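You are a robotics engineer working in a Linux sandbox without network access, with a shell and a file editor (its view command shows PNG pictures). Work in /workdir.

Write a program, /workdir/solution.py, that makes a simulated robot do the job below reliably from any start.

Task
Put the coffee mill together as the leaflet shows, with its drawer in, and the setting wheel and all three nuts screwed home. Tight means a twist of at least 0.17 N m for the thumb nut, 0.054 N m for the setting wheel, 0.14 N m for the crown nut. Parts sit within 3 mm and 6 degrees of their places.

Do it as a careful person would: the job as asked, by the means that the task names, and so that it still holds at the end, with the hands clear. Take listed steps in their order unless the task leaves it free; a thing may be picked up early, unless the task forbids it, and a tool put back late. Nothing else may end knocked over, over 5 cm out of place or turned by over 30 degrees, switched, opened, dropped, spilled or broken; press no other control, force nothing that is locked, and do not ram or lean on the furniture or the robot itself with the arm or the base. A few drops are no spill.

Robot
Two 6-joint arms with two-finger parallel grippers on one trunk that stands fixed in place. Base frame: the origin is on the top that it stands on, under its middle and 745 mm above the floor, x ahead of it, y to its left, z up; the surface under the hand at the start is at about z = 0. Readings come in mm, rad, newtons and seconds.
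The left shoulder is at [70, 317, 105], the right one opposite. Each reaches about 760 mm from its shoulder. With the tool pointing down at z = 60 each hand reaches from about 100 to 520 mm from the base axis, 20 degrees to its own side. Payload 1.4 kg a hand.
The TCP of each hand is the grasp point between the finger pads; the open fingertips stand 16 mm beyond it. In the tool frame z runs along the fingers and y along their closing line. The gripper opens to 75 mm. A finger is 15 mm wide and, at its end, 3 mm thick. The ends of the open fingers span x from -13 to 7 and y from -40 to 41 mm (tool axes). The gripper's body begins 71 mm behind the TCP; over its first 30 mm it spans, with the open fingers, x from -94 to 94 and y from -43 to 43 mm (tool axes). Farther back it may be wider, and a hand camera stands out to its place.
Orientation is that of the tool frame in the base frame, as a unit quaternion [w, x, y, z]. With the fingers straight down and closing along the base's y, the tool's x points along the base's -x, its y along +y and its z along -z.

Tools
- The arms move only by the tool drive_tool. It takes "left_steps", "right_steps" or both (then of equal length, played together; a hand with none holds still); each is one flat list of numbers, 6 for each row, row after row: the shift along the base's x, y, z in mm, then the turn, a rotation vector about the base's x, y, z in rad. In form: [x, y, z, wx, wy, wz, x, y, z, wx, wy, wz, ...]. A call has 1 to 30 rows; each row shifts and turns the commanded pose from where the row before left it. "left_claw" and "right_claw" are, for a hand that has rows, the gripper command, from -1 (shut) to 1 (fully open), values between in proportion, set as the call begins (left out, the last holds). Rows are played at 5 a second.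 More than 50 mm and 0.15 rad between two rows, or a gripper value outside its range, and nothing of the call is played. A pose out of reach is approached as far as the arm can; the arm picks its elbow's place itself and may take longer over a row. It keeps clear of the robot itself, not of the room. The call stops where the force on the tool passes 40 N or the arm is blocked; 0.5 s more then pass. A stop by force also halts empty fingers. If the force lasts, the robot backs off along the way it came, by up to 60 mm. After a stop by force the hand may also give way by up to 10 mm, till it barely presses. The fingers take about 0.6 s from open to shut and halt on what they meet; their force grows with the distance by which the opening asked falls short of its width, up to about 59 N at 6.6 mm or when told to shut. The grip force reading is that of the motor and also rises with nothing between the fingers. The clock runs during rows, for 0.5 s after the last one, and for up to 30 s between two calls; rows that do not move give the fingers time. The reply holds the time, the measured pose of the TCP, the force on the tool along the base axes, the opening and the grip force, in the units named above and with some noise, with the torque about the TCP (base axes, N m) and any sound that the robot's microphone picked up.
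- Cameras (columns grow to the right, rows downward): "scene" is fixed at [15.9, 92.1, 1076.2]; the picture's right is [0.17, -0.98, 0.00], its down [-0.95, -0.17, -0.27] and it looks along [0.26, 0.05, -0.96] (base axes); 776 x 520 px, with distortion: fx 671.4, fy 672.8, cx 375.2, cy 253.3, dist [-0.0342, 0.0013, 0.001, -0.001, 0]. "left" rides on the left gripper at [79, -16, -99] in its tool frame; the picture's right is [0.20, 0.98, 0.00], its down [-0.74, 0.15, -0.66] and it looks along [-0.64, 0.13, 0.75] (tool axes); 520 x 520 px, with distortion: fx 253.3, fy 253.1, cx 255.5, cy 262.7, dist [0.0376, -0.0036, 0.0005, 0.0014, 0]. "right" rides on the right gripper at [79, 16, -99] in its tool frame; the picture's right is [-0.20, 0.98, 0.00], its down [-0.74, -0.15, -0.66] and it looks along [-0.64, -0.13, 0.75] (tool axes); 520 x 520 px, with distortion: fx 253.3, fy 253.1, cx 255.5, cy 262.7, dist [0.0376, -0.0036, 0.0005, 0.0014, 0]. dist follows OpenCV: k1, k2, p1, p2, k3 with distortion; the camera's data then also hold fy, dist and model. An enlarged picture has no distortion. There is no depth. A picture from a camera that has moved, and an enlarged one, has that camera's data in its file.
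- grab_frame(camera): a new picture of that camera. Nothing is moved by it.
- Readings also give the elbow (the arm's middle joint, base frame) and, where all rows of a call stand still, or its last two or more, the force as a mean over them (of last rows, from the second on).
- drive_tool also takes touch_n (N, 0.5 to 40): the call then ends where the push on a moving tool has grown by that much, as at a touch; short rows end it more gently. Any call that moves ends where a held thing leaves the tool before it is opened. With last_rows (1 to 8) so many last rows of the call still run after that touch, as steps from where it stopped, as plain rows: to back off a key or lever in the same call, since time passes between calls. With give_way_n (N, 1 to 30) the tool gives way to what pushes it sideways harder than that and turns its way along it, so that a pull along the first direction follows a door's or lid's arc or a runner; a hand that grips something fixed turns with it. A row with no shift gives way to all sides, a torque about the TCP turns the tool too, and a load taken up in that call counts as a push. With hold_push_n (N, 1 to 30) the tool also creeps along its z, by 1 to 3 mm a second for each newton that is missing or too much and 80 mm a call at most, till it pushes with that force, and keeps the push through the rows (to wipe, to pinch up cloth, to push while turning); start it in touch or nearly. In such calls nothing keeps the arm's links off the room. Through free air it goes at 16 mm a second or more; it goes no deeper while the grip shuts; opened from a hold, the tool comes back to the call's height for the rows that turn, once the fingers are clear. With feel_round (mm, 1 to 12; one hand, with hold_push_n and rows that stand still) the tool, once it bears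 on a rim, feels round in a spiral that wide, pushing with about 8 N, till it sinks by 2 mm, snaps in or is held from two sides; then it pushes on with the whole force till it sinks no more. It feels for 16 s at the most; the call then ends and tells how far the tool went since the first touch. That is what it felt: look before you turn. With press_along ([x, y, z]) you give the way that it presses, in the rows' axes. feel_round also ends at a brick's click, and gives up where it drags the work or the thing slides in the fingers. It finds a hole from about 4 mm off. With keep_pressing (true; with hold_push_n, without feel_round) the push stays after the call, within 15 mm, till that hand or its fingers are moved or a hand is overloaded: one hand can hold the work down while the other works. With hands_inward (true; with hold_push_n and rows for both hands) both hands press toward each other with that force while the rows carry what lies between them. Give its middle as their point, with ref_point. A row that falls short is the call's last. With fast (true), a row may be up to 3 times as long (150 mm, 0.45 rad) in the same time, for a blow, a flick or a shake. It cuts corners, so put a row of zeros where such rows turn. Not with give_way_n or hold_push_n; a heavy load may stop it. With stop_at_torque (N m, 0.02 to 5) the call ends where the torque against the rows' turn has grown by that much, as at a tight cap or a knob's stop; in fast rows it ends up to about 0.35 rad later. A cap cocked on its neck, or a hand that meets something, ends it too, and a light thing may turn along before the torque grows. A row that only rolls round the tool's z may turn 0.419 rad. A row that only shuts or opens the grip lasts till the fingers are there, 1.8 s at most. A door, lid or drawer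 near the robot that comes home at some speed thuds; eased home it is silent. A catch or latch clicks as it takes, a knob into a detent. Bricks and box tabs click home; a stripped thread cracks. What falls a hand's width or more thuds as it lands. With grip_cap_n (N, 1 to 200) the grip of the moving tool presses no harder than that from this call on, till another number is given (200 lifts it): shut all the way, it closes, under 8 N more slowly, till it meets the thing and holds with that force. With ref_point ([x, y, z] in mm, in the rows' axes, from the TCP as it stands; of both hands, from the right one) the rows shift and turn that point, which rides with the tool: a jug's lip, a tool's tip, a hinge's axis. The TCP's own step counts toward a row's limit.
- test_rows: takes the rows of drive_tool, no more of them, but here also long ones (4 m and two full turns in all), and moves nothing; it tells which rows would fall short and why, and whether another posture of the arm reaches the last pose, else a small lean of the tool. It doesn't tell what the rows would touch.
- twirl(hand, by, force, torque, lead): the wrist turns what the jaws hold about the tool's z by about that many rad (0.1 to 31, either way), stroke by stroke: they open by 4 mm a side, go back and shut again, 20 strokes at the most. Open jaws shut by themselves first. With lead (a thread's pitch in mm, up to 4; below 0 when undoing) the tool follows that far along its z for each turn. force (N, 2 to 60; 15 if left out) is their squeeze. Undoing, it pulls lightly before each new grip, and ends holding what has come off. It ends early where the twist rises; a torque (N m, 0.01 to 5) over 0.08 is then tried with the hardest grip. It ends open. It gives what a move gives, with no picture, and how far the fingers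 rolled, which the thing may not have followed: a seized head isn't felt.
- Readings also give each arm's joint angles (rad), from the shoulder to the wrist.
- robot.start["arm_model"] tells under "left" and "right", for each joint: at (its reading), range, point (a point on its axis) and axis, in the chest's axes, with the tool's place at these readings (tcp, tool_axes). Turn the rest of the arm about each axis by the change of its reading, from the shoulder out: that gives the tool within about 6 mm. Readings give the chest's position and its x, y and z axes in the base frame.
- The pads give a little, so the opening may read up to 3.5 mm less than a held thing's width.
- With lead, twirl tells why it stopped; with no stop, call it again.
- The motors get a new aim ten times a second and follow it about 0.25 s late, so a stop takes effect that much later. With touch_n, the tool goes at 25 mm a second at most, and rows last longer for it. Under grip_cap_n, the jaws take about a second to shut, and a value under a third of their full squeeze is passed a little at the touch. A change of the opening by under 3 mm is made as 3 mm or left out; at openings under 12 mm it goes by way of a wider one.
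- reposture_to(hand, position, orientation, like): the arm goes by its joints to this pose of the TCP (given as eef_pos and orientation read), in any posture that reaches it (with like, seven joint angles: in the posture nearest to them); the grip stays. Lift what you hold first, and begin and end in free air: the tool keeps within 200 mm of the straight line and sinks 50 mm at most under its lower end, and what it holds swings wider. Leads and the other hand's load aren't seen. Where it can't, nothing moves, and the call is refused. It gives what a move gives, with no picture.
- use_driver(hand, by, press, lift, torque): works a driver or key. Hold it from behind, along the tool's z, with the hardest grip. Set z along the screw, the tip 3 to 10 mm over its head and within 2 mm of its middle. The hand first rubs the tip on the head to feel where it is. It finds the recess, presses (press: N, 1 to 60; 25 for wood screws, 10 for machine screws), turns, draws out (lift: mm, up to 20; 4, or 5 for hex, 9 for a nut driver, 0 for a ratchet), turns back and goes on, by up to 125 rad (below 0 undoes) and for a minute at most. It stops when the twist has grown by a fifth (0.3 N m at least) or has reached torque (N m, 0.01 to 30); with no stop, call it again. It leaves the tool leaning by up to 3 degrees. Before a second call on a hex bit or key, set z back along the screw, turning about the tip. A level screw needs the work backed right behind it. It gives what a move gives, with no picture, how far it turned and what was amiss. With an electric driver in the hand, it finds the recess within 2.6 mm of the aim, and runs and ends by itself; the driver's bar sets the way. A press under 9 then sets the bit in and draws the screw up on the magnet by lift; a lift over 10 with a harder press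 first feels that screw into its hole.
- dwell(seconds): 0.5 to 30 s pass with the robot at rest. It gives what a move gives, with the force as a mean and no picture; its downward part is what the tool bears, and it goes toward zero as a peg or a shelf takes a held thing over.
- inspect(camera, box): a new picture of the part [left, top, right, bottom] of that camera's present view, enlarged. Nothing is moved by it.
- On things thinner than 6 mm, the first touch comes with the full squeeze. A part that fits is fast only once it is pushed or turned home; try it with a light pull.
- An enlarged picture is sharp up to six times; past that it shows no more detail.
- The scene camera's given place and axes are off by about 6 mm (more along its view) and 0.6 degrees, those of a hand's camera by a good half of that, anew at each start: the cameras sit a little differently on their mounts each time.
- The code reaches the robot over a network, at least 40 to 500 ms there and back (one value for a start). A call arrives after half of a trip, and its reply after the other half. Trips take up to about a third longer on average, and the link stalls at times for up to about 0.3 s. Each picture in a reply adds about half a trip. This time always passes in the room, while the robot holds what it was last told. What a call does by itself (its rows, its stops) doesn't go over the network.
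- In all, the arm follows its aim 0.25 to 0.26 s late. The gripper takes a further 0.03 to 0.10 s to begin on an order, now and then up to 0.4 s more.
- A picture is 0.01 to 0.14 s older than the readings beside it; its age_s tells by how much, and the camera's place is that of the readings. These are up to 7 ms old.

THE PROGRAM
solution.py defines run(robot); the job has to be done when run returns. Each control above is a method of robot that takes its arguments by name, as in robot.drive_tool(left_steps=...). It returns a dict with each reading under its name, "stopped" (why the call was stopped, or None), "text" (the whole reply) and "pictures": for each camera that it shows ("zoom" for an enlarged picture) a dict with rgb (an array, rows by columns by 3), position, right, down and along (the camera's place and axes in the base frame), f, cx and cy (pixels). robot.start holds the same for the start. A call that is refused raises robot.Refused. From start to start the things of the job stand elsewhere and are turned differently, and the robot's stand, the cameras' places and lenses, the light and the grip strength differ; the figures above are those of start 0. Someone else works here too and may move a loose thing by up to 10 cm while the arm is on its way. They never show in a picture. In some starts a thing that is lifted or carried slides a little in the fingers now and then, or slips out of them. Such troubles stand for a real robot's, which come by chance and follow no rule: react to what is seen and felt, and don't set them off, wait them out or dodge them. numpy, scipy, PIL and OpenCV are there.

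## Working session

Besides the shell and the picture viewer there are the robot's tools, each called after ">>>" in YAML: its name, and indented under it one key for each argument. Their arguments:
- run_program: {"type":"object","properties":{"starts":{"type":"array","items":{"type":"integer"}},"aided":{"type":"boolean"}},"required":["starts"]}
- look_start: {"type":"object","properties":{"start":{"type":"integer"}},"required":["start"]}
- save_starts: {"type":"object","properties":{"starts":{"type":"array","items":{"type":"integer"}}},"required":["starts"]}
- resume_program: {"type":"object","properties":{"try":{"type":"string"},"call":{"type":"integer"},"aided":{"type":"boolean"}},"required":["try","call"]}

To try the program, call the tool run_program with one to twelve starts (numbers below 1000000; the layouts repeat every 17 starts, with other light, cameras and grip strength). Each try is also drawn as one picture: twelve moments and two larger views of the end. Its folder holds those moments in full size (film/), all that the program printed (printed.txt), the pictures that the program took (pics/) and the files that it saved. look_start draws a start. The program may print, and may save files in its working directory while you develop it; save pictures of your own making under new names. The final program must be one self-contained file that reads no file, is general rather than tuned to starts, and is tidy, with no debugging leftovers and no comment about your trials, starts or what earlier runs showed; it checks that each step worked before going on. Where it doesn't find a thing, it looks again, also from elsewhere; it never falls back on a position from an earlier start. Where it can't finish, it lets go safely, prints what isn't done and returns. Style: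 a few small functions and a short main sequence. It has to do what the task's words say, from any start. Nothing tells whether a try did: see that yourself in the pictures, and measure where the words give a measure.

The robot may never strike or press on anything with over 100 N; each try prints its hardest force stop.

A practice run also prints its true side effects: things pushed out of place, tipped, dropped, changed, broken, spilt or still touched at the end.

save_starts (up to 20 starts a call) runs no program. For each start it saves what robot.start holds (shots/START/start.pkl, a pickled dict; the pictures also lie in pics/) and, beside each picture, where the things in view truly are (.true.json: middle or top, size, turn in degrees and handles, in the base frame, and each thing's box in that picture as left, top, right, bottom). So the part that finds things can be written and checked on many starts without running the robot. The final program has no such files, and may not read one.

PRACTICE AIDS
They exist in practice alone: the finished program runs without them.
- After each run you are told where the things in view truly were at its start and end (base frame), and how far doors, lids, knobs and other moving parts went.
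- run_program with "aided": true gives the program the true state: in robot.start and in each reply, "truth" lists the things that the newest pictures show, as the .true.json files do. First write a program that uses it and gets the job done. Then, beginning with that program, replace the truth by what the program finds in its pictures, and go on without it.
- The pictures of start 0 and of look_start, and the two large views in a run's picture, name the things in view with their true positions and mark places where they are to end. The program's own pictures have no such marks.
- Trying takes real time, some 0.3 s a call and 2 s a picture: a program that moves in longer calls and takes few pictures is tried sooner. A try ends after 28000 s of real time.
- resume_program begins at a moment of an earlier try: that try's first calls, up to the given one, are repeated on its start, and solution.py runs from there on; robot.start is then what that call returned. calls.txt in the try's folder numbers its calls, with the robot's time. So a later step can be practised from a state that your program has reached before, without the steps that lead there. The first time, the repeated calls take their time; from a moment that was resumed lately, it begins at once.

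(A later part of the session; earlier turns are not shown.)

```bash
cd /workdir && cat src/i_handling.py src/j_fitting.py
```

```text
# ---------------------------------------------------------------- taking things up and putting them down

class Handling(Lookout):
    def holds(self, arm, grip, pose, relief, more_leans=()):
        """The ways in which an arm can take a part that lies at a pose, the best first."""
        outline = hand_points(max(grip.open, grip.shut))
        for lean in (*grip.leans, *more_leans):
            holds = [grip.hold(heading, lean) for heading in grip.headings]
            for hold in sorted(holds, key=lambda hold: arm.spin(pose @ hold)):
                if relief.depth(apply(pose @ hold, outline)) < 6 and arm.gets_down_to(pose @ hold, 45):
                    yield hold

    def approach(self, arm, thing, hold, opening, above=45):
        """Brings a hand down to a pose in the frame of a thing, looking at the thing on the way."""
        self.move(arm, arm.over(thing.pose @ hold, above), opening=opening)
        self.sight(arm, thing)
        arm.aim(arm.over(thing.pose @ hold, above - 10), tolerance=2)
        self.sight(arm, thing, 5)
        waypoints = arm.path(*[arm.over(thing.pose @ hold, z) for z in np.linspace(above - 12, 0, 4)])
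        arm.follow(arm.backed_off(waypoints[0]) + waypoints[1:], stride=25)
        arm.land(thing.pose @ hold)

    def grasp(self, arm, part, hold, grip, above=45):
        """Grips a part; hold is the tool's pose in the part's frame. Fingers that miss it try deeper, or less deep
        where they have met something wider."""
        self.approach(arm, part, hold, grip.open, above)
        if not grip.fits(opening := arm.grip(grip.shut)):
            arm.grip(grip.open)
            arm.glide(at(z=3 if opening > abs(grip.width) else -3) @ arm.pose())
            if not grip.fits(arm.grip(grip.shut)):
                arm.grip(grip.open)
                raise Trouble(f"the fingers missed the {part.name}")
        carried = inv(arm.pose()) @ part.pose @ at(yaw=grip.wall[2])
        self.holder, self.load, self.grip = arm, part, grip
        self.hold = inv(at(0, -(carried @ hold @ FINGERTIPS)[1, 3]) @ carried)

    def back_out(self):
        """Draws the held part off the mill, the way it went on, if it is there."""
        arm, part = self.holder, self.load
        place = inv(self.box.pose) @ arm.pose() @ inv(self.hold)
        way = unit(gap(part.home, part.over(part.home))[:3])
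        out = gap(place, part.over(part.home))[:3]
        if norm(np.cross(out, way)) < 25 and out @ way > -10:
            arm.shift(*self.box.pose[:3, :3] @ way * (out @ way + 12), stride=10)

    def take(self, arm, part, hold, grip):
        self.grasp(arm, part, hold, grip)
        part.origin = part.pose
        self.back_out()
        arm.shift(z=30)
        self.check_hold()

    def release(self, arm, grip):
        arm.grip(grip.loose)
        self.holder = None

    def set_down(self, spot):
        """Sets the held part down on a spot."""
        arm = self.holder
        self.move(arm, at(z=22) @ spot @ self.hold)
        with suppress(Trouble):
            self.check_hold()
        self.check_grip()
        arm.aim(at(z=15) @ spot @ self.hold)
        arm.glide(spot @ self.hold, stride=6)
        arm.land(at(z=1) @ spot @ self.hold, force=7)
        self.load.pose = spot
        self.release(arm, self.grip)
        arm.rise(50)

    def check_grip(self):
        if not self.grip.fits(self.holder.opening()):
            raise Trouble(f"the {self.load.name} has slipped")

    def held(self, pose=None):
        """A guess of where the held part is."""
        self.check_grip()
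        tool = self.holder.pose()
        return Guess(self.load.mesh, tool @ inv(self.hold) if pose is None else pose, [1.5, 0.7, 1.5, 1, 3, 2], tool[:3, :3])

    def seen_in_hand(self, pose):
        """Fits the held part near a pose, from which it may have slid a little or swung."""
        mesh, tool, others = self.load.mesh, self.holder.pose(), self.others(self.load)
        view = self.cameras[self.holder].look(apply(pose, mesh.points), 12)
        pivot = tool @ at(z=10)
        for swings in ([0], range(-30, 31, 5)):
            swung = [pivot @ pitch(swing) @ inv(pivot) @ pose for swing in swings]
            starts = [pose] + [slide(view, mesh, start, 10, others, tool @ roll(90)) for start in swung]
            guess = best_of(fit([view], [self.held(start)], others, (14, 7, 4, 3)) for start in starts)
            if guess.support > 0.65:
                break
        return guess

    def check_hold(self):
        """Looks how the held part lies between the fingers. The long spindle may have slid far."""
        part, pose = self.load, self.held().pose
        guess = self.seen_in_hand(pose)
        for slid in (24, 12, -14) if part.kind == "spindle" else ():
            if guess.support < 0.65:
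                guess = best_of([guess, self.seen_in_hand(pose @ at(z=-slid))])
        if guess.support < 0.45:
            raise Trouble(f"the {part.name} isn't seen between the fingers")
        self.hold, part.pose = inv(guess.pose) @ self.holder.pose(), guess.pose

    def free_spots(self, part, rest, cost):
        """The stands on the bare table, beside and between the boards, where a part can lie in a way; the cheapest first."""
        x, y = np.mean([board.pose[:2, 3] for board in self.boards], 0)
        wide, outline = self.relief(24, part), apply(rest, part.mesh.points)

        def is_free(points):
            return points[:, 0].max() < x + 150 and abs(points[:, 1] - y).max() < 550 and not wide.under(points).any()

        spots = starmap(at, product(range(120, 400, 15), range(-600, 720, 15), [0], range(0, 360, 30)))
        return sorted((spot for spot in spots if is_free(apply(spot, outline))), key=cost)[:3000]

    def put_aside(self, arm, part, grip, rest, cost, suits):
        """Lays a part in a way on a cheap, free spot that suits. Returns whether there is one for this arm."""
        relief, outline, spots = self.relief(6, part), hand_points(grip.open), None
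        for hold in self.holds(arm, grip, part.pose, relief, (5, 35, -5, -15, -25)):
            way = min(part.turned(rest), key=lambda way: round((way @ hold)[2, 2], 3))
            lift = max(-apply(way @ hold, outline)[:, 2].min(), 0)
            if lift > 9 or not LEANS[0] < lean_of(way @ hold) < LEANS[1]:
                continue
            spots = spots or self.free_spots(part, rest, cost)
            for spot in spots:
                tool = at(z=lift) @ spot @ way @ hold
                if (arm.spin(tool) < 100 and relief.depth(apply(tool, outline)) < 1 and arm.gets_down_to(tool, 30)
                        and suits(spot @ way)):
                    self.take(arm, part, hold, grip)
                    self.set_down(at(z=lift) @ spot @ way)
                    part.pose = spot @ way
                    return True
        return False

    def box_holds(self, stand, relief):
        """The arms and holds with which the box can be slid to a stand."""
        poses = [nudge(self.box.pose, gap(self.box.pose, stand) * share) for share in np.linspace(1, 0, 7)]
        foot = np.mgrid[-72:73:12, -87:70:12, 0:1].reshape(3, -1).T
        if any(relief.under(apply(pose, foot)).any() for pose in poses[:-2]):
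            return
        for lean in self.box.grip.leans:
            for arm in sorted(self.arms, key=lambda arm: arm.distance(stand)):
                for heading in self.box.grip.headings:
                    hold = self.box.grip.hold(heading, lean)
                    if arm.reaches(*[pose @ hold for pose in poses[::2]]):
                        yield arm, hold

    def move_box(self, cost, suits):
        """Brings the box to a cheap stand that suits, in up to three slides."""
        stands = [at(x, y, 0, yaw) for x in range(170, 340, 15) for y in range(-180, 181, 15) for yaw in range(0, 360, 10)]
        costs, relief = np.array([cost(stand) for stand in stands]), self.relief(12, self.box)
        for _ in range(3):
            now = cost(self.box.pose) if suits(self.box.pose) else np.inf
            ways = np.array([norm(stand[:2, 3] - self.box.pose[:2, 3]) + abs(wrap(yaw_of(stand) - yaw_of(self.box.pose)))
                             for stand in stands])
            better = (stands[k] for k in np.argsort(costs + 0.15 * ways) if costs[k] < now - 40)
            way = next(((stand, *way) for stand in better if suits(stand) for way in self.box_holds(stand, relief)), None)
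            if way is None:
                break
            self.slide_box(*way)

    def slide_box(self, stand, arm, hold):
        """Slides the box with the fingers spread in its hole."""
        self.withdraw(self.other(arm))
        self.grasp(arm, self.box, hold, self.box.grip, 95)
        self.holder = None
        step, hold = gap(self.box.pose, stand) * [1, 1, 0, 0, 0, 1], inv(self.box.pose) @ at(z=-6) @ arm.pose()
        arm.follow(arm.path(*[nudge(self.box.pose, step * k / 8) @ hold for k in range(1, 9)]), stride=15)
        goal = arm.forward(arm.aimed)[0]
        for _ in range(3):
            miss = gap(arm.pose(), goal) * [1, 1, 0, 1, 1, 1]
            arm.follow(arm.path(nudge(arm.forward(arm.aimed)[0], 0.7 * miss)), stride=15, onward=True)
        arm.follow([arm.joints()], onward=True)
        moved = arm.pose() @ inv(hold)
        self.box.pose = at(*moved[:2, 3], 0, yaw_of(moved))
        arm.grip(10)
        arm.rise(100)
        self.sight(arm, self.box)


# ---------------------------------------------------------------- putting parts on the mill, while the other hand watches

class Fitting(Handling):
    def watch(self, arm, target):
        """Takes a hand to where its camera sees a point of the mill from another side than the working hand's."""
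        camera, worker = self.cameras[arm], self.other(arm)
        target, wide, low = apply(self.box.pose, target), self.relief(40), self.relief(21)
        across, outline, now = unit(target - self.cameras[worker].pose()[:3, 3]), hand_points(FULL_OPENING), arm.pose()
        stands = [now] + [at(*arm.foot, 0, bearing) @ pointing(reach, 0, 190, spin, lean) for bearing in range(-70, 71, 10)
                          for reach in range(220, 421, 50) for spin in range(-90, 91, 15) for lean in (30, 45)]
        around = target + np.vstack([np.eye(3), -np.eye(3), np.zeros(3)]) * 18
        hidden = View(camera.picture, camera.given @ camera.mount).hidden(
            np.vstack([apply(inv(stand), around) for stand in stands]), [fingers(FULL_OPENING)]).reshape(len(stands), -1)

        def cost(stand):
            eye = stand @ camera.given
            ray = target - eye[:3, 3]
            heading, aside = np.degrees(np.arctan2(ray[1], ray[0])), np.degrees(np.arccos(unit(ray) @ eye[:3, 2]))
            return (80 * abs(unit(ray) @ across) + 0.1 * norm(ray) + 5 * max(aside - 28, 0)
                    + 3 * max(28 - abs(wrap(heading - yaw_of(self.box.pose), 180)), 0)
                    + 0.1 * arm.spin(stand) + min(0.3 * norm((stand - now)[:3, 3]), 12))

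        def is_free(stand):
            points = apply(stand, outline)
            return (wide.depth(points) < -15 and norm(points[:, :2] - target[:2]).min() > 130
                    and arm.solve(stand) is not None and self.clearance(arm, arm.route(stand, low)) > room)

        room = np.clip(self.clearance(arm, [arm.joints()]) - 10, TIGHT, ROOM)
        order = np.argsort([cost(stand) for stand in stands] + 10 * hidden.sum(1))
        stand = next((stands[k] for k in order if is_free(stands[k])), now)
        if stand is not now:
            arm.travel(arm.route(stand, low), opening=FULL_OPENING)
        self.sight(arm, self.box)
        self.skew = np.eye(4)

    def both_look(self, arm, points, load, reach):
        """Takes a picture of some points with either hand, and lines both up on the mill, the working hand and its load."""
        watcher = self.other(arm)
        own = self.cameras[arm].look(points, least=100)
        side = self.cameras[watcher].look(apply(inv(self.skew), points), least=110)
        side.pose = self.skew @ side.pose
        hand, mill = sum(load, arm.meshes()[0]), self.mill()
        self.box.pose = slide(side, mill, self.box.pose, reach, [hand, *self.hands()])
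        stand, shifts = mill.moved(self.box.pose), np.mgrid[-6:7, -6:7, -5:6].reshape(3, -1).T * reach / 6
        score = (own.match(*own.contour(stand, [hand, *self.hands()], 9), shifts, 3)
                 + side.match(*side.contour(hand, [stand, *watcher.meshes()], 9), -shifts, 3))
        shift = at(*shifts[score.argmax()])
        self.box.pose, side.pose = shift @ self.box.pose, shift @ side.pose
        return own, side

    def fit_mill(self, arm, views, part, guess, *loose):
        """Fits a part, the mill and some loose parts of it to both hands' views. Returns the part's fit.

        Where that is poor, the part is also tried nearer to the working hand's camera and farther from it.
        """
        def fitted(depth):
            own, side, moved = map(copy, (*views, guess))
            moved.pose = moved.first = at(*depth * unit(guess.pose[:3, 3] - own.pose[:3, 3])) @ guess.pose
            box = Guess(self.mill(part, *loose), self.box.pose, [1.5, 1.5, 1, 0.3, 0.3, 1.5])
            box.first = upright(box.pose)
            mates = [Guess(mate.mesh, self.box.pose @ mate.place, [0.5, 0.5, 0.5, 0.3, 0.3, 3]) for mate in loose]
            return fit([own, side], [moved, box, *mates], self.others(part, self.box), (12, 6, 4, 3)), box, mates, side

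        best = fitted(0)
        for depth in (-3, 3, -6, 6):
            if best[0].support < 0.77 and (other := fitted(depth))[0].support > best[0].support + 0.05:
                best = other
        found, box, mates, side = best
        if box.support < 0.48:
            raise Trouble("the mill isn't where it was")
        self.skew, self.box.pose = side.pose @ inv(self.cameras[self.other(arm)].pose()), box.pose
        for mate, seen in zip(loose, mates):
            if seen.support > 0.5 and mate.is_home(inv(box.pose) @ seen.pose):
                mate.settle(inv(box.pose) @ seen.pose)
        return found

    def compare(self, around=None):
        """Looks at the held part and the mill with both hands, closely where points of the mill are given.

        Returns the part's pose in the box's frame.
        """
        arm, part = self.holder, self.load
        for again in (False, True):
            held = self.held()
            load = part.mesh.moved(held.pose)
            points = np.vstack([load.points, apply(self.box.pose, self.mill().points if around is None else around)])
            views = self.both_look(arm, points, [load], 9 if around is None or again else 4)
            held = self.fit_mill(arm, views, part, held, *([part.mate] if part.mate and around is not None else []))
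            if held.support > 0.58 or again:
                break
            self.check_hold()
        self.hold, part.pose = inv(held.pose) @ arm.pose(), held.pose
        return inv(self.box.pose) @ held.pose

    def centred(self, place, height):
        """A place of the held part, moved to a height and onto the axis of its mate."""
        part, place = self.load, at(z=height - place[2, 3]) @ place
        if part.mate and (part.kind != "bridge" or height > 141):
            place[:2, 3] = part.mate.place[:2, 3]
        return place

    def steer(self, place, around, way=DOWN, tolerance=0.8):
        """Brings the held part to a place in the box's frame; it is to go on a way from there."""
        for attempt in range(4):
            seen = self.compare(around if attempt else None)
            place = self.centred(place, place[2, 3])
            if self.load.symmetry == ROUND:
                place = at(*place[:3, 3], yaw_of(seen))
            miss = gap(place, seen)
            if attempt and norm(np.cross(miss[:3], way)) < tolerance and abs(miss[:3] @ way) < 3.5 and norm(miss[3:]) < 0.02:
                return seen
            self.holder.aim(self.box.pose @ place @ self.hold, self.box.pose[:3, :3] @ way, tolerance - 0.1, inv(self.hold))
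        return self.compare(around)

    def present(self, place):
        """Brings the held part over its place, in line with it. Returns where it is, and the points to look at."""
        arm, part, over = self.holder, self.load, self.load.over(place)
        goal = self.box.pose @ over @ self.hold
        outline = apply(self.box.pose @ over, [*apply(self.hold, hand_points(arm.opening())), *part.mesh.points, (0, 0, 0)])
        above = max(self.relief(10, part).depth(outline) + 12, 8)
        self.move(arm, arm.over(goal, above))
        self.watch(self.other(arm), over[:3, 3])
        self.check_hold()
        if above > 20:
            self.compare()
            arm.glide(self.box.pose @ at(z=above - 8) @ over @ self.hold)
            arm.glide(self.box.pose @ at(z=6) @ over @ self.hold)
        around = apply(over, part.mesh.points * [1, 1, 0] - [0, 0, 20])
        return self.steer(over, around), around

    def peck(self, spot, lift):
        """Lifts the held part off what it has caught on and sets it down on a spot, a few times or till it sinks in."""
        arm = self.holder
        for _ in range(3):
            held = arm.pose() @ inv(self.hold)
            if held[2, 3] < spot[2, 3] - 1.2:
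                break
            tool = nudge(held, 0.6 * gap(held, spot) * [1, 1, 0, 1, 1, 1]) @ self.hold
            lifted, down = arm.path(at(z=lift) @ tool, tool)
            arm.follow([lifted, *arm.backed_off(lifted), down], stride=7)

    def rub(self, spot, round_, push, most):
        """Leans on the held part by so much more, and moves it to and fro over a ledge: toward a spot, then across."""
        arm, held = self.holder, self.holder.pose() @ inv(self.hold)
        miss = gap(held, spot) * [1, 1, 0, 1, 1, 1]
        twist = np.radians(min(4 + 4 * round_, 20) if self.load.kind in ("hopper", "crank") else 1 + round_ / 5)
        along = np.degrees(np.arctan2(miss[1], miss[0])) + 25 * max(round_ - 1, 0)
        for heading, first in ((along, miss / 2 - [0, 0, push, 0, 0, 0]), (along + 90, np.zeros(6))):
            step = np.r_[min(8 + 2 * round_, most) * at(yaw=heading)[:3, 0], 0, 0, twist]
            start = arm.pose() @ inv(self.hold)
            if start[2, 3] > held[2, 3] - 1.2:
                arm.follow(arm.path(*[nudge(start, first + way * step) @ self.hold for way in (1, -1, 0)]), stride=5)

    def swing_out(self, seen):
        """Swings the held pillar's foot outward on its stud, so that it passes the hopper's rim."""
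        pivot = self.box.pose @ at(*seen[:3, 3] + [0, 0, 150])
        self.holder.glide(pivot @ pitch(-1.5 * np.sign(seen[0, 3])) @ inv(pivot) @ self.holder.pose())

    def lower(self, place, seen, around):
        """Lowers the held part toward its place; where it catches it is pecked or rubbed.

        Returns where it has got to, and whether it is stuck high on a shaft.
        """
        part, end, stalls = self.load, place[2, 3] + self.load.grip.drop, 0
        aimed = lowest = seen[2, 3]
        while (height := seen[2, 3]) > max(end + 1.5, place[2, 3] + 2.3 * (stalls > 3)):
            if stalls > 9 and part.is_captive(height):
                break
            if stalls > 12:
                raise Trouble(f"the {part.name} doesn't go down")
            ledge = max((entry for entry in part.entries if entry < height + 1.2), default=-99)
            miss = gap(seen, self.centred(place, height)) * [1, 1, 0, 1, 1, part.symmetry > ROUND]
            if height - aimed < 3 + (stalls > 2) * 4 or not stalls and height > ledge + 1.2:
                bottom = max(end - 2, height - 20, ledge - 5 if height < ledge + 7 else ledge + 3) - stalls
                if part.kind == "pillar" and bottom < 108 <= aimed:
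                    self.swing_out(seen)
                self.holder.glide(self.box.pose @ at(z=bottom - aimed) @ nudge(seen, 0.5 * miss) @ self.hold, stride=10)
                aimed = bottom
            elif part.wants_rubbing(height, stalls):
                push, most = 2 * (height - aimed < 9), 22 if part.is_captive(height) and height > 100 else 11
                self.rub(self.box.pose @ nudge(seen, miss), stalls, push, most)
                aimed -= push
            else:
                aside = 0.5 * np.sqrt(max(stalls - 2, 0)) * at(yaw=137 * stalls)[:3, 0]
                wiggle = wrap(yaw_of(place) - yaw_of(seen) + (0, 0, 11, -11)[stalls % 4]) * (part.kind == "ring")
                self.peck(self.box.pose @ at(*aside) @ nudge(seen, miss) @ at(yaw=wiggle), height - aimed + 7)
            seen = self.compare(around)
            stalls, lowest = stalls + 1 if seen[2, 3] > lowest - 1 else 0, min(lowest, seen[2, 3])
        if height - aimed > 7:
            self.holder.shift(z=height - aimed - 5)
        return seen, stalls > 9 and height > 100

    def put_down(self, place, seen, around):
        """Lowers the held part to its place and lets go; a threaded one stays in the fingers.

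        One that is stuck is nudged to and fro with the open fingers, so that it falls by its weight.
        """
        arm, part = self.holder, self.load
        seen, is_stuck = self.lower(place, seen, around)
        part.pose = self.holder = None
        if part.thread:
            return part.settle(seen)
        self.release(arm, part.grip)
        if is_stuck:
            arm.follow(arm.path(*[arm.pose() @ at(y=y) for y in (14, -14, 0)]), stride=3)
        part.place = at(*place[:3, 3], yaw_of(seen))
        arm.rise(45)

    def examine(self, arm, part):
        """Looks where a part sits on the mill, or has stuck on its way there. Returns whether it is seen."""
        way = [nudge(part.place, gap(part.place, part.over(part.place)) * share) for share in np.linspace(0, 1, 40)]
        for places in (way[:1], way):
            points = [apply(self.box.pose @ place, part.mesh.points) for place in (at(z=-20) @ places[0], places[-1])]
            views, others = self.both_look(arm, np.vstack(points), [], 6), self.others(part)
            start = max((self.box.pose @ place for place in places),
                        key=lambda pose: sum(view.score(part.mesh.moved(pose), others) for view in views))
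            guess = self.fit_mill(arm, views, part, Guess(part.mesh, start, [1.5, 1.5, 2, 3, 3, 3]))
            if guess.support > 0.5:
                part.settle(inv(self.box.pose) @ guess.pose)
                return True
        return False

    def push_in(self, depths):
        """Slides the held drawer on till it is home, and lets go."""
        arm, drawer = self.holder, self.drawer
        inward, start, stand = self.box.pose[:3, :3] @ [0, 1, 0], arm.pose(), self.box.pose
        for depth in depths:
            arm.glide(at(*inward * depth) @ at(z=-min(depth / 50, 2)) @ start, stride=12)
            seen = self.compare(self.box.mesh.points)
            if seen[1, 3] > drawer.home[1, 3] - 0.2:
                break
            if seen[1, 3] < drawer.home[1, 3] - 5 and gap(stand, self.box.pose)[:3] @ inward > 7:
                raise Trouble("the drawer pushes the box away")
        self.release(arm, drawer.grip)
        drawer.place, drawer.pose = seen, None
        arm.shift(*inward * -15 + [0, 0, 40])

    def slide_in(self):
        """Takes the drawer by its knob and puts it into the box. Returns the arm."""
        drawer = self.drawer
        arm, over = self.holder or self.nearest(drawer.pose), drawer.over(drawer.home)
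        before = at(0, -18, 8) @ over
        if not self.holder:
            def hold_at(pose):
                return next(self.holds(arm, drawer.grip, pose, relief), None)

            relief = self.relief(6, drawer)
            if hold_at(drawer.pose) is None:
                self.put_aside(arm, drawer, DRAWER_WALL, at(), lambda spot: arm.spin(spot @ drawer.grip.hold(90, 25))
                               + abs(arm.distance(spot) - 260) + 2 * max(330 - norm(gap(spot, self.box.pose)[:2]), 0),
                               lambda spot: hold_at(spot) is not None)
            self.make_way(arm, before)
            if hold_at(drawer.pose) is None:
                raise Trouble("the drawer's knob is out of reach")
            self.take(arm, drawer, hold_at(drawer.pose), drawer.grip)
        self.move(arm, self.box.pose @ before @ self.hold, self.box.pose[:3, :3] @ [0, 1, 0])
        self.watch(self.other(arm), [0, -90, 40])
        self.check_hold()
        self.steer(over, block(-66, 66, -85, 0, 0, 62).points, (0, 1, 0))
        self.push_in((16, 24, 60, 100, 116, 121, 127))
        return arm

    def make_way(self, arm, before):
        """Stands the box where an arm can slide the drawer in, from a place before it."""
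        hold, relief = self.drawer.grip.hold(90, 25), self.relief(12, self.box, self.drawer)
        ends = [at(z=-8) @ before @ hold, self.drawer.home @ hold]
        outline = np.vstack([apply(ends[0], hand_points(35)), apply(at(z=-8) @ before, self.drawer.mesh.points)])

        def cost(stand):
            return sum(3 * max(arm.spin(stand @ end) - 55, 0) + 2 * max(abs(arm.distance(stand @ end) - 310) - 90, 0)
                       for end in ends)

        self.move_box(cost, lambda stand: relief.depth(apply(stand, outline)) < -2
                      and arm.reaches(*[stand @ end for end in ends]))

    def drawer_gap(self, arm):
        """Looks how far the drawer stands out of the box."""
        self.sight(arm, self.box)
        drawer, others = self.drawer, self.others(self.drawer, self.box)
        view = self.cameras[arm].look(apply(self.box.pose, block(-66, 66, -110, -20, 0, 62).points))
        mill, found = self.mill(drawer), []
        stand = slide(view, mill, self.box.pose, 4, others)
        scores = [view.score(drawer.mesh.moved(stand @ at(0, -out) @ drawer.home), [mill.moved(stand), *others])
                  for out in range(40)]
        for out in {0, 4, np.argmax(scores)}:
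            start, box = stand @ at(0, -out) @ drawer.home, Guess(mill, stand, [2, 2, 1, 0.2, 0.2, 1])
            guess = fit([view], [Guess(drawer.mesh, start, [1, 2, 0.5, 0.3, 0.3, 1], start[:3, :3]), box], others, (8, 4, 3))
            found.append((guess.support, drawer.home[1, 3] - (inv(box.pose) @ guess.pose)[1, 3]))
        return max(found)[1]

    def close_drawer(self):
        """Pushes the drawer home with the shut fingertips, if it has crept out."""
        facing = max(self.arms, key=lambda arm: unit(self.box.pose[:2, 3] - arm.foot) @ self.box.pose[:2, 1])
        for allowed in (1.8, 2.2, 2.6, 3):
            spin = np.clip(wrap(yaw_of(self.box.pose) + 90 - facing.bearing(self.box.pose)), -75, 75)
            self.overlook(facing, self.box.pose @ self.drawer.home, spin, height=170)
            if (out := self.drawer_gap(facing)) < allowed:
                self.drawer.place = at(0, -max(out, 0)) @ self.drawer.home
                return
            relief, pose = self.relief(3, self.drawer), self.box.pose @ self.drawer.home
            arm, hold = next(((arm, hold) for arm in (facing, self.other(facing))
                              for hold in self.holds(arm, DRAWER_PUSH, pose, relief)
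                              if arm.reaches(pose @ at(0, -out - 10) @ hold)), (None, None))
            if not arm:
                raise Trouble("the drawer's knob is out of reach")
            self.approach(arm, self.box, self.drawer.home @ at(0, -out - 10) @ hold, 0, 70)
            start = arm.pose()
            arm.glide(self.box.pose @ self.drawer.home @ at(0, 11) @ hold, stride=4)
            arm.follow(arm.path(start, arm.over(start, 60)), onward=True)
        raise Trouble("the drawer doesn't stay shut")
```

```bash
cd /workdir && cat src/k_screwing.py src/l_workshop.py src/m_main.py
```

```text
# ---------------------------------------------------------------- screwing

class Screwing(Fitting):
    def grip_at(self, arm, part, spin):
        """The tool's pose on a threaded part on the mill, turned by so much from the way that the arm points."""
        axis = self.box.pose @ part.place
        return at(*axis[:3, 3], arm.bearing(axis)) @ part.grip.hold(spin, 20)

    def sweep(self, arm, part):
        """The least and the most spin with which an arm can grip a threaded part."""
        most = 45 if self.holds_crank(self.other(arm)) else 75
        spins = [spin for spin in np.arange(-most, most + 1, 7.5) if arm.reaches(self.grip_at(arm, part, spin))]
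        if len(spins) < 6:
            raise Trouble(f"the {arm.side} hand can't turn the {part.name}")
        return spins[0], spins[-1]

    def room(self, arm, part):
        """How far the hand can still turn a part clockwise."""
        return wrap(heading_of(arm.pose()) - arm.bearing(self.box.pose @ part.place)) - self.sweep(arm, part)[0]

    def arc(self, arm, part, start, angles, push=0):
        """The waypoints that turn a gripped part clockwise by the angles, from a pose of the tool."""
        centre = (self.box.pose @ part.place)[:3, 3]
        centre += start[:3, 1] * ((start[:3, 3] - centre) @ start[:3, 1])
        return arm.path(*[at(*centre, -angle) @ at(*-centre) @ at(z=-push) @ start for angle in angles])

    def regrip(self, arm, part, spin=90):
        """Takes a new grip on a threaded part, at the start of a stroke if no spin is given."""
        if arm.opening() < part.grip.width + 5:
            arm.grip(part.grip.open)
        self.sight(arm, self.box, 6)
        spin = np.clip(spin, *self.sweep(arm, part))
        swing = wrap(heading_of(arm.pose()) - heading_of(self.grip_at(arm, part, spin)))
        if abs(swing) > 10:
            arm.follow(self.arc(arm, part, arm.pose(), np.linspace(0, swing, 12)[1:]))
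            self.sight(arm, self.box, 6)
        hold = self.grip_at(arm, part, spin)
        for _ in range(3):
            if norm(gap(arm.pose(), hold)[:3]) > 2:
                arm.glide(hold)
        if not part.grip.fits(arm.grip(0)):
            part.pose, part.place = self.box.pose @ part.place, None
            raise Trouble(f"the fingers missed the {part.name}")

    def wind(self, arm, part):
        """Turns the gripped part by a stroke. Returns if it resisted; if not, the hand has gone back open."""
        start, angles = arm.pose(), np.arange(0, max(self.room(arm, part), 0) + 4, 7.5)
        stopped = arm.follow(self.arc(arm, part, start, angles, part.thread.push), stop_at_torque=0.25)
        part.place = at(z=part.thread.lead * wrap(heading_of(arm.pose()) - heading_of(start)) / 360) @ part.place
        if not stopped:
            back = self.arc(arm, part, start, [*angles[::-3], 0])
            if part.thread.push:
                arm.follow(back[:1], onward=True)
            arm.follow(back, onward=True, fast=True, opening=part.grip.open)
        return bool(stopped)

    def tighten(self, arm, part):
        """Presses on the gripped part and turns it on in small steps. Returns if the twist came up and stayed."""
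        thread, start, room = part.thread, arm.pose(), self.room(arm, part)
        arm.aimed, angle, push, twists = arm.joints(), 0, 0, [0] * thread.steps
        while angle < room and np.mean(twists[-thread.steps:]) < thread.twist:
            while thread.press and push < 70 and (lack := thread.press - arm.reading("force")[2]) > 0:
                push += np.clip(lack, 2, 12)
                if arm.follow(self.arc(arm, part, start, [angle], push), stride=5, onward=True):
                    return False
            angle += thread.step
            if arm.follow(self.arc(arm, part, start, angle - np.array([2, 1, 0]) * thread.step / 3, push), onward=True):
                return False
            twists.append(min(arm.reading("wrist_torque")[2], 1.5 * thread.twist))
            if angle > 4 * thread.step and np.mean(twists[-3:]) < thread.twist / 2:
                break
        arm.follow(self.arc(arm, part, start, [angle - thread.step / 2]), stride=10, onward=True)
        return np.mean(twists[-thread.steps:]) >= thread.twist

    def screw_home(self, arm, part):
        """Screws a gripped part home stroke by stroke, and lets go."""
        home, helper = part.home[2, 3], self.other(arm)
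        for stroke in range(45):
            if part.place[2, 3] < home - 0.4 or self.wind(arm, part):
                if part.kind == "crown" and part.place[2, 3] < home + 1 and not self.holds_crank(helper):
                    self.hold_crank(helper, part)
                elif self.tighten(arm, part):
                    break
                part.place[2, 3] = max(part.place[2, 3], home - 0.2)
            elif stroke % 6 == 5 and not self.holds_crank(helper):
                reckoned = part.place[2, 3]
                self.examine(arm, part)
                if part.place[2, 3] < reckoned + 1.5:
                    part.place[2, 3] = reckoned
            self.regrip(arm, part)
        else:
            raise Trouble(f"the {part.name} doesn't get tight")
        self.release(arm, part.grip)
        arm.rise(30)
        if self.holds_crank(helper):
            helper.grip(50)
            helper.glide(helper.pose() @ at(z=-70))
            self.watch(helper, part.home[:3, 3])

    def turn_crank(self, arm, crown, goal, tolerance, back=180):
        """Turns the crank to a yaw on the mill by the seated crown nut: clockwise, or back by so much at the most."""
        for _ in range(10):
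            self.sight(self.other(arm), self.box, 6)
            self.sight(arm, self.box, 6)
            angle = np.clip((yaw_of(self.crank.place) - goal + back) % 360 - back, -110, 110)
            if abs(angle) < tolerance:
                return
            self.regrip(arm, crown, angle / 2)
            arm.follow(self.arc(arm, crown, arm.pose(), np.linspace(0, angle, 8)))
            self.release(arm, crown.grip)
        raise Trouble("the crank doesn't turn with the crown nut")

    def holds_crank(self, arm):
        return KNOB.fits(arm.opening()) and arm.reading("grip_force") > 10

    def hold_crank(self, helper, crown):
        """Turns the crank toward a hand, which takes its knob from the side so that the spindle can't turn."""
        arm, hold = self.other(helper), KNOB.hold(180, 65)
        self.release(arm, crown.grip)
        self.turn_crank(arm, crown, helper.bearing(self.box.pose) + 180 - yaw_of(self.box.pose), 20, 20)
        self.regrip(arm, crown, 0)
        self.release(arm, crown.grip)
        helper.travel(self.route(helper, self.box.pose @ self.crank.place @ hold @ at(z=-60)), opening=50)
        self.sight(helper, self.box, 6)
        hold = self.box.pose @ self.crank.place @ hold
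        helper.aim(hold @ at(z=-40), hold[:3, 2], 2)
        helper.land(hold)
        if not KNOB.fits(helper.grip(0)):
            raise Trouble("the fingers missed the crank's knob")

    def set_square(self, arm):
        """Pinches the spindle's square, which turns its flats in line with the box's sides."""
        hold = min((self.box.pose @ SQUARE.hold(heading, 20) for heading in SQUARE.headings), key=arm.spin)
        self.move(arm, at(z=25) @ hold, opening=25)
        hold = inv(self.box.pose) @ hold
        for yaw in (0, 30, 0, -30):
            self.sight(arm, self.box, 6)
            arm.aim(self.box.pose @ at(yaw=yaw) @ hold, tolerance=2)
            surplus = arm.grip(0) - SQUARE.width + 1
            if abs(surplus) < 0.8 and yaw:
                arm.glide(self.box.pose @ hold)
            arm.grip(25)
            if abs(surplus) < 0.8:
                arm.shift(z=25)
                return
            hold = at(z=2 * np.sign(surplus)) @ hold
        raise Trouble("the spindle's square can't be turned in line")


# ---------------------------------------------------------------- one part after the other

class Workshop(Screwing):
    def draw_near(self):
        """Stands the box where one arm can work over it with upright fingers, and the other one reaches it."""
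        def cost(stand):
            near, far = sorted(self.arms, key=lambda arm: arm.distance(stand))
            slant = wrap(yaw_of(stand) - near.bearing(stand))
            return (4 * max(abs(near.distance(stand) - 255) - 15, 0) + 0.5 * far.distance(stand)
                    + 2 * min(abs(slant + 35), abs(slant - 45), 60) + 10 * max(abs(wrap(slant, 180)) - 48, 0)
                    + 2 * max(abs(wrap(yaw_of(stand) - far.bearing(stand), 180)) - 50, 0))

        self.move_box(cost, lambda stand: norm(stand[:2, 3]) > 235)

    def places(self, arm, part, hold, relief):
        """The part's places in the box's frame that the arm reaches with a hold, the best first."""
        if abs(lean_of(hold)) > (66 if part.kind == "spindle" else 38):
            return
        places = [place for place in part.turned(part.home) if part.grip.keeps_lane(place @ hold)]
        for place in sorted(places, key=lambda place: arm.spin(self.box.pose @ place @ at(yaw=-40 * bool(part.thread)) @ hold)):
            over = self.box.pose @ part.over(place)
            if arm.reaches(self.box.pose @ place @ hold, at(z=max(relief.depth(over[None, :3, 3]) + 10, 0)) @ over @ hold):
                yield place

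    def plan(self, arm, part, pose, relief):
        """A hold and a place with which an arm can take a part from a pose to the mill, or None."""
        return next(((hold, place) for hold in self.holds(arm, part.grip_at(pose), pose, relief)
                     for place in self.places(arm, part, hold, relief)), None)

    def pass_on(self, part, near, relief):
        """Puts a part where the arm near the mill can take it there. One that has fallen over is stood up, or is first
        laid so that it can be."""
        def is_ready(spot):
            return all(self.plan(near, part, nudge(spot, np.radians([0, 0, 0, 0, 0, yaw])), relief) for yaw in (0, -6, 6))

        def can_be_raised(spot):
            return any(LEANS[0] < lean_of(hold) < LEANS[1] for hold in self.holds(near, part.grip_at(spot), spot, relief))

        aims = [(part.rests[part.kind == "spindle"], is_ready)] + [(rest, can_be_raised) for rest in part.rests[1:2]]
        for (rest, suits), arm in product(aims, sorted(self.arms, key=lambda arm: arm.distance(part.pose))):
            if self.put_aside(arm, part, part.grip_at(part.pose), rest,
                              lambda spot: max(abs(near.distance(spot) - 250), abs(arm.distance(spot) - 250)), suits):
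                return
        raise Trouble(f"the {part.name} is out of reach")

    def fetch(self, part):
        """Takes up a part, after it has been passed on if need be. Returns the part's place."""
        near, relief = self.nearest(self.box.pose), self.relief(6, part)
        if self.holder:
            self.check_hold()
            return next(self.places(self.holder, part, self.hold, relief), part.home)
        for _ in range(4):
            for arm in (near,) if part.thread else (near, self.other(near)):
                if plan := self.plan(arm, part, part.pose, relief):
                    self.take(arm, part, plan[0], part.grip_at(part.pose))
                    return plan[1]
            self.pass_on(part, near, relief)
        raise Trouble(f"the {part.name} can't be brought to the mill")

    def take_again(self, arm, part):
        """Grips a part that isn't home on the mill yet, and takes it on toward its place. Returns the arm."""
        if part.thread:
            self.move(arm, arm.over(self.grip_at(arm, part, 0), 25), opening=part.grip.open)
            self.watch(self.other(arm), part.place[:3, 3])
            self.regrip(arm, part)
            return arm
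        place, part.pose, part.place = at(*part.home[:3, 3], yaw_of(part.place)), self.box.pose @ part.place, None
        relief = self.relief(3, part)
        arm, hold = next(((arm, hold) for arm in (arm, self.other(arm))
                          for hold in self.holds(arm, part.grip, part.pose, relief)
                          if part.grip.keeps_lane(place @ hold)), (None, None))
        if not arm:
            raise Trouble(f"the {part.name} is out of reach")
        self.grasp(arm, part, hold, part.grip)
        self.watch(self.other(arm), place[:3, 3])
        if part is self.drawer:
            self.push_in(range(5, 130, 10))
        else:
            around = apply(place, part.mesh.points)
            self.put_down(place, self.compare(around), around)
        return arm

    def attach(self, part):
        """Takes a part from where it is to its place, and checks that it is there."""
        arm = self.nearest(self.box.pose)
        if part.place is not None and part.is_home(part.place) and not part.thread:
            return
        if part.place is not None:
            arm = self.take_again(arm, part)
        elif part is self.drawer:
            arm = self.slide_in()
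        else:
            if part.kind == "seat" and not self.holder:
                self.draw_near()
                self.close_drawer()
            if part is self.crank and not self.holder:
                self.set_square(arm)
            place, arm = self.fetch(part), self.holder
            self.put_down(place, *self.present(place))
        if part.thread:
            self.screw_home(arm, part)
        if not self.examine(arm, part):
            part.pose, part.place = self.box.pose @ part.place, None
            raise Trouble(f"the {part.name} isn't on the mill")
        if not part.is_home(part.place):
            raise Trouble(f"the {part.name} doesn't sit right")
        if part.kind == "crown":
            self.turn_crank(arm, part, 0, 2.5)

    def free_hands(self):
        """Takes the hands clear of the work; one may keep a part that it holds."""
        if self.holder and self.grip.fits(self.holder.opening()):
            self.back_out()
        elif self.holder:
            lost = self.holder.pose() @ inv(self.hold)
            self.load.pose, self.holder = at(*lost[:2, 3], 0, yaw_of(lost)), None
        for arm in self.arms:
            if arm is not self.holder and arm.reading("grip_force") > 10 and arm.opening() > 3:
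                arm.grip(arm.opening() + 12)
            arm.rise(40)

    def is_on_mill(self, part):
        """Looks for a part on the mill, if it was last seen there."""
        place, arm = inv(self.box.pose) @ part.pose, self.nearest(self.box.pose)
        if norm(gap(place, part.home)[:2]) > (130 if part is self.drawer else 40):
            return False
        part.pose, part.place = None, at(*part.home[:3, 3], yaw_of(place))
        self.overlook(arm, self.box.pose @ part.home)
        self.watch(self.other(arm), part.home[:3, 3])
        if not self.examine(arm, part):
            part.pose, part.place = self.box.pose @ place, None
        return part.place is not None

    def recover(self, part, attempt):
        """Frees the hands, and looks for the mill and for a part anew. A part that won't go on is taken up anew."""
        self.free_hands()
        if self.holder and attempt % 2 == 0:
            self.set_down(part.origin)
        if self.holder:
            self.withdraw(self.holder)
        self.find([self.box], [self.box.pose])
        if part.place is None and not self.holder and not self.is_on_mill(part):
            self.find([part], [part.pose], fallen=True)

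    def mount(self, part):
        """Puts a part on, and tries again where that fails."""
        losses = 0
        for attempt in range(7):
            try:
                if attempt:
                    self.recover(part, attempt)
                return self.attach(part)
            except Trouble as trouble:
                print(f"Trouble with the {part.name}: {trouble}.")
                losses += isinstance(trouble, Lost)
                if losses > 1:
                    break
        raise Trouble(f"the {part.name} couldn't be put on")

    def let_go(self):
        """Puts a held part back and takes the hands away, as far as that can be done."""
        for step in (self.free_hands, lambda: self.holder and self.set_down(self.load.origin), self.park):
            with suppress(Trouble):
                step()


def run(robot):
    shop = Workshop(robot)
    todo = list(shop.parts)
    try:
        shop.survey()
        while todo:
            shop.mount(todo[0])
            todo.pop(0)
        todo.append(shop.drawer)
        shop.close_drawer()
        shop.park()
    except Trouble as trouble:
        shop.let_go()
        print(f"Stopped: {trouble}. Not done: {', '.join(part.name for part in todo)}.")
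```

```bash
cd /workdir && cat /tmp/d197.py; echo ------; cat /tmp/c194.py; echo ------; cat dev/replay.py; ls runs 2>/dev/null | tail -20; nproc
```

```text
import sys; sys.path.insert(0,'/workdir/dev')
from off import *
w,n=state('058_start170','cal')
for p in w.parts: p.pose=None
B=at(315,94,0,-148)@at(0,8.5); w.box.pose=B
D=B@at(4,-82,10)@roll(6)@at(0,82-171,0)
w.drawer.pose=D
given={a.side:w.cameras[a].given for a in w.arms}
def fixed(call,side,corr=None):
    v=raw('059_start197',call)
    if corr is None:
        tool=v.pose@inv(given[side]); H=[fingers(75).moved(tool),PALM.moved(tool)]
        s=swivel(v,w.box.mesh,B,H+[w.drawer.mesh.moved(D)]); g=fit([v],[Guess(w.box.mesh,s,[8,8,8,3,3,3])],H+[w.drawer.mesh.moved(D)],(18,10,5,3))
        corr=B@inv(g.pose); print(call,'box support',round(g.support,2),g6(gap(g.pose,B)))
    v.pose=corr@v.pose; tool=v.pose@inv(given[side]); w.hands=lambda:[fingers(75).moved(tool),PALM.moved(tool)]
    return v,corr
ims=[]
for call,zs in ((177,(178,179,180,181)),(183,(184,185,186,187)),(189,(190,191,192,193))):
    v,corr=fixed(call,'left')
    ims.append(draw(v,[w.box.mesh.moved(B),w.drawer.mesh.moved(D)],w.hands()))
    th=w.drawer; cov=w.others(th)
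    print(' tint',v.tint_of(th.mesh.moved(D),cov),TINTS['drawer'])
    C=w.candidates(th,[(None,v)],th.rests,cov)
    for c,p in C: print('  cand',show(inv(B)@p))
    found=sorted(search(v,th.mesh,TINTS['drawer'],at(z=8),360,cov),key=lambda x:-x[0])[:6]
    for s,p in found: print('  search',round(s,2),show(inv(B)@p),round(likeness(v.tint_of(th.mesh.moved(p),cov),TINTS['drawer']),2))
    for z in zs:
        vz,_=fixed(z,'left',corr)
        if z in (184,186):
            for c,p in C:
                g=w.locate(vz,th,w.ways_near(th,p,th.rests[0]),20); print('   locate',z,round(g.support,2),g.seen,show(inv(B)@g.pose))
            g=w.locate(vz,th,[D],20); print('   locate true',z,round(g.support,2),g.seen,show(inv(B)@g.pose)); ims.append(draw(vz,[th.mesh.moved(g.pose)],cov))
mont('out',ims,3)
------
import sys; sys.path.insert(0,'/workdir/dev')
from off import *
w,n=state('058_start175','crank')
RUN='059_start194'
B=at(258,114,0,-81)@at(0,8.5); w.box.pose=B; crown=w.parts[-1]; crown.pose=None
for p in w.parts[:-1]: p.place=p.home.copy()
given={a.side:w.cameras[a].given for a in w.arms}
mill=w.mill()
def calib(call):
    v=raw(RUN,call); s=swivel(v,mill,B); g=fit([v],[Guess(mill,s,[8,8,8,3,3,3])],[],(18,10,5,3,3)); print(call,round(g.support,2),g6(gap(g.pose,B))); return B@inv(g.pose)
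cl,cr=calib(926),calib(927)
def fingers_in(v,side,op):
    tool=v.pose@inv(given[side]); m=fingers(op)
    starts=[slide(v,m,at(*v.pose[:3,2]*d)@tool,7) for d in (0,-6,6,-12,12)]
    g=best_of(fit([v],[Guess(m,s,[5,5,5,1,1,1])],[PALM.moved(tool)],(16,8,4,3)) for s in starts); print('fingers',side,round(g.support,2),g6(gap(tool,g.pose)))
    return inv(g.pose)@v.pose
v=raw(RUN,926); v.pose=cl@v.pose; ml=fingers_in(v,'left',20)
v=raw(RUN,924); v.pose=cr@v.pose; mr=fingers_in(v,'right',75)
def pair(a,b):
    own,side=raw(RUN,a),raw(RUN,b); own.pose=cl@own.pose; side.pose=cr@side.pose
    tl,tr=own.pose@inv(ml),side.pose@inv(mr)
    return own,side,tl,[fingers(20).moved(tl),PALM.moved(tl),fingers(75).moved(tr),PALM.moved(tr)]
if __name__=='__main__':
  ims=[]
  for a,b in ((926,927),(929,930),(932,933),(936,937),(940,941),(943,944)):
    own,side,tl,H=pair(a,b)
    for v in (own,side):
        g=fit([v],[Guess(mill,slide(v,mill,B,5,H),[2,2,2,.3,.3,.3])],H,(8,4,3)); c=B@inv(g.pose); v.pose=c@v.pose
        if v is own: tl=c@tl; H[:2]=[m.moved(c) for m in H[:2]]
        else: H[2:]=[m.moved(c) for m in H[2:]]
    nominal=tl@inv(crown.grip.hold(0,20)); nominal=at(*nominal[:3,3],0)
    st=slide(own,crown.mesh,nominal,6,H); ray=unit(st[:3,3]-own.pose[:3,3]); out=[]
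    P=own.pose.copy(),side.pose.copy()
    for d in range(-9,10,2):
        own.pose,side.pose=P
        g=Guess(crown.mesh,at(*ray*d)@st,[1.5,.7,1.5,1,3,2],tl[:3,:3]); box=Guess(mill,B,[1.5,1.5,1,.3,.3,1.5])
        fit([own,side],[g,box],H,(12,6,4,3)); r=inv(box.pose)@g.pose
        out.append((g.support,d,r,g.pose,box.pose,side.pose,(inv(tl)@g.pose)[:3,3]))
    print(a)
    for s,d,r,*_,h in out: print('   ',d,round(s,2),r[:3,3].round(1),round(tilt_of(r),1),h.round(1))
    s,d,r,gp,bp,side.pose,_=max(out,key=lambda o:o[0])
    if a in (929,940,943): ims+= [draw(v,[crown.mesh.moved(gp),mill.moved(bp),*H[::2]],H[1::2]) for v in (own,side)]
  mont('out',ims,2)
------
"""open-loop replay of a logged run, part by part; reports where other depths win in fit_mill"""
import sys; sys.path.insert(0,'/workdir/dev')
from off import *
import lib,copy as cp
NAMES={'box':'mill box','drawer':'grounds drawer','seat':'burr seat','ring':'burr ring','spindle':'burr spindle','hopper':'bean hopper','pillar':'brass pillar','bridge':'bearing bridge','nut':'thumb nut','washer':'thrust washer','wheel':'setting wheel','crank':'mill crank','crown':'crown nut','board':'-'}
def true_pose(t,kind):
    p=MESHES[kind].points; c=(p.min(0)+p.max(0))/2
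    if kind=='spindle': c[2]-=5
    T=at(*t['centre'],t['yaw'])@at(*-c)
    if kind=='box': T[2,3]=0
    return T
class Desync(Exception): pass
class Fake:
    class Refused(Exception): pass
    def __init__(s,run):
        s.d=glob.glob(f'/workdir/runs/{run}*')[0]; s.L=[json.loads(l) for l in open(s.d+'/log.jsonl')]; s.n=0; s.truth=None
    def drive_tool(s,**k):
        if s.L[s.n]['name']!='drive_tool': return dict(s.last,stopped=None)
        s.n+=1; s.last=s.L[s.n-1]['r']; return s.last
    def inspect(s,camera,box):
        ok=[n for n in range(s.n,min(s.n+14,len(s.L))) if s.L[n]['name']=='inspect' and s.L[n]['args']['camera']==camera]
        if not ok: raise Desync(s.n)
        while s.n<ok[0]:
            if s.L[s.n]['name']=='drive_tool': s.last=s.link.readings=s.L[s.n]['r']
            s.n+=1
        s.n+=1; p=pickle.load(open(f'{s.d}/my/{s.n:04d}.pkl','rb')); p['rgb']=cv2.imread(f'{s.d}/my/{s.n:04d}.jpg')[...,::-1].copy(); s.truth=p['truth']
        return {'pictures':{'zoom':p}}
run=sys.argv[1]; R=Fake(run)
new=Workshop.fit_mill; stats={}
def both(w,arm,views,part,guess,*loose):
    keep=w.box.pose,w.skew,[m.place for m in loose]; calls=[]
    f=lib.fit
    def spy(v,g,*a): r=f(v,g,*a); calls.append((r.support,inv(g[1].pose)@r.pose)); return r
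    lib.fit=spy
    try: r=new(w,arm,views,part,guess,*loose)
    finally: lib.fit=f
    seen=inv(w.box.pose)@r.pose; st=stats.setdefault(part.kind,[0,0,0]); st[0]+=1; st[1]+=len(calls)>1
    if r.support!=calls[0][0]:
        st[2]+=1; T=R.truth; b=[t for t in T if t['name']=='mill box']; tr=[t for t in T if t['name']==NAMES[part.kind]]
        t=min((apply(inv(true_pose(b[0],'box')),true_pose(t,part.kind)[:3,3]) for t in tr),key=lambda t:norm(t-seen[:3,3])) if b and tr else np.full(3,np.nan)
        print(f'  [{R.n}] {part.kind} {calls[0][0]:.2f}->{r.support:.2f} err old {(calls[0][1][:3,3]-t).round(1)} new {(seen[:3,3]-t).round(1)}',flush=True)
    return r
Workshop.fit_mill=both
names=[p.name.replace(' ','_') for p in parts_in_order()]
for k,tag in enumerate(['cal']+names[:-1]):
    if len(sys.argv)>2 and names[k] not in sys.argv[2:]: continue
    try: w,R.n=state(run,tag)
    except FileNotFoundError: break
    w.link.robot=R; R.link=w.link; R.last=w.link.readings
    try: w.attach(w.parts[k]); res='ok'
    except (Desync,Trouble,IndexError) as e: res=repr(e)
    print(run,names[k],res,stats.get(w.parts[k].kind),flush=True)
058_start176
058_start178
058_start179
058_start181
058_start183
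058_start184
058_start185
058_start186
059_start188
059_start189
059_start190
059_start191
059_start194
059_start195
059_start196
059_start197
059_start198
059_start199
059_start200
059_start201
2
```

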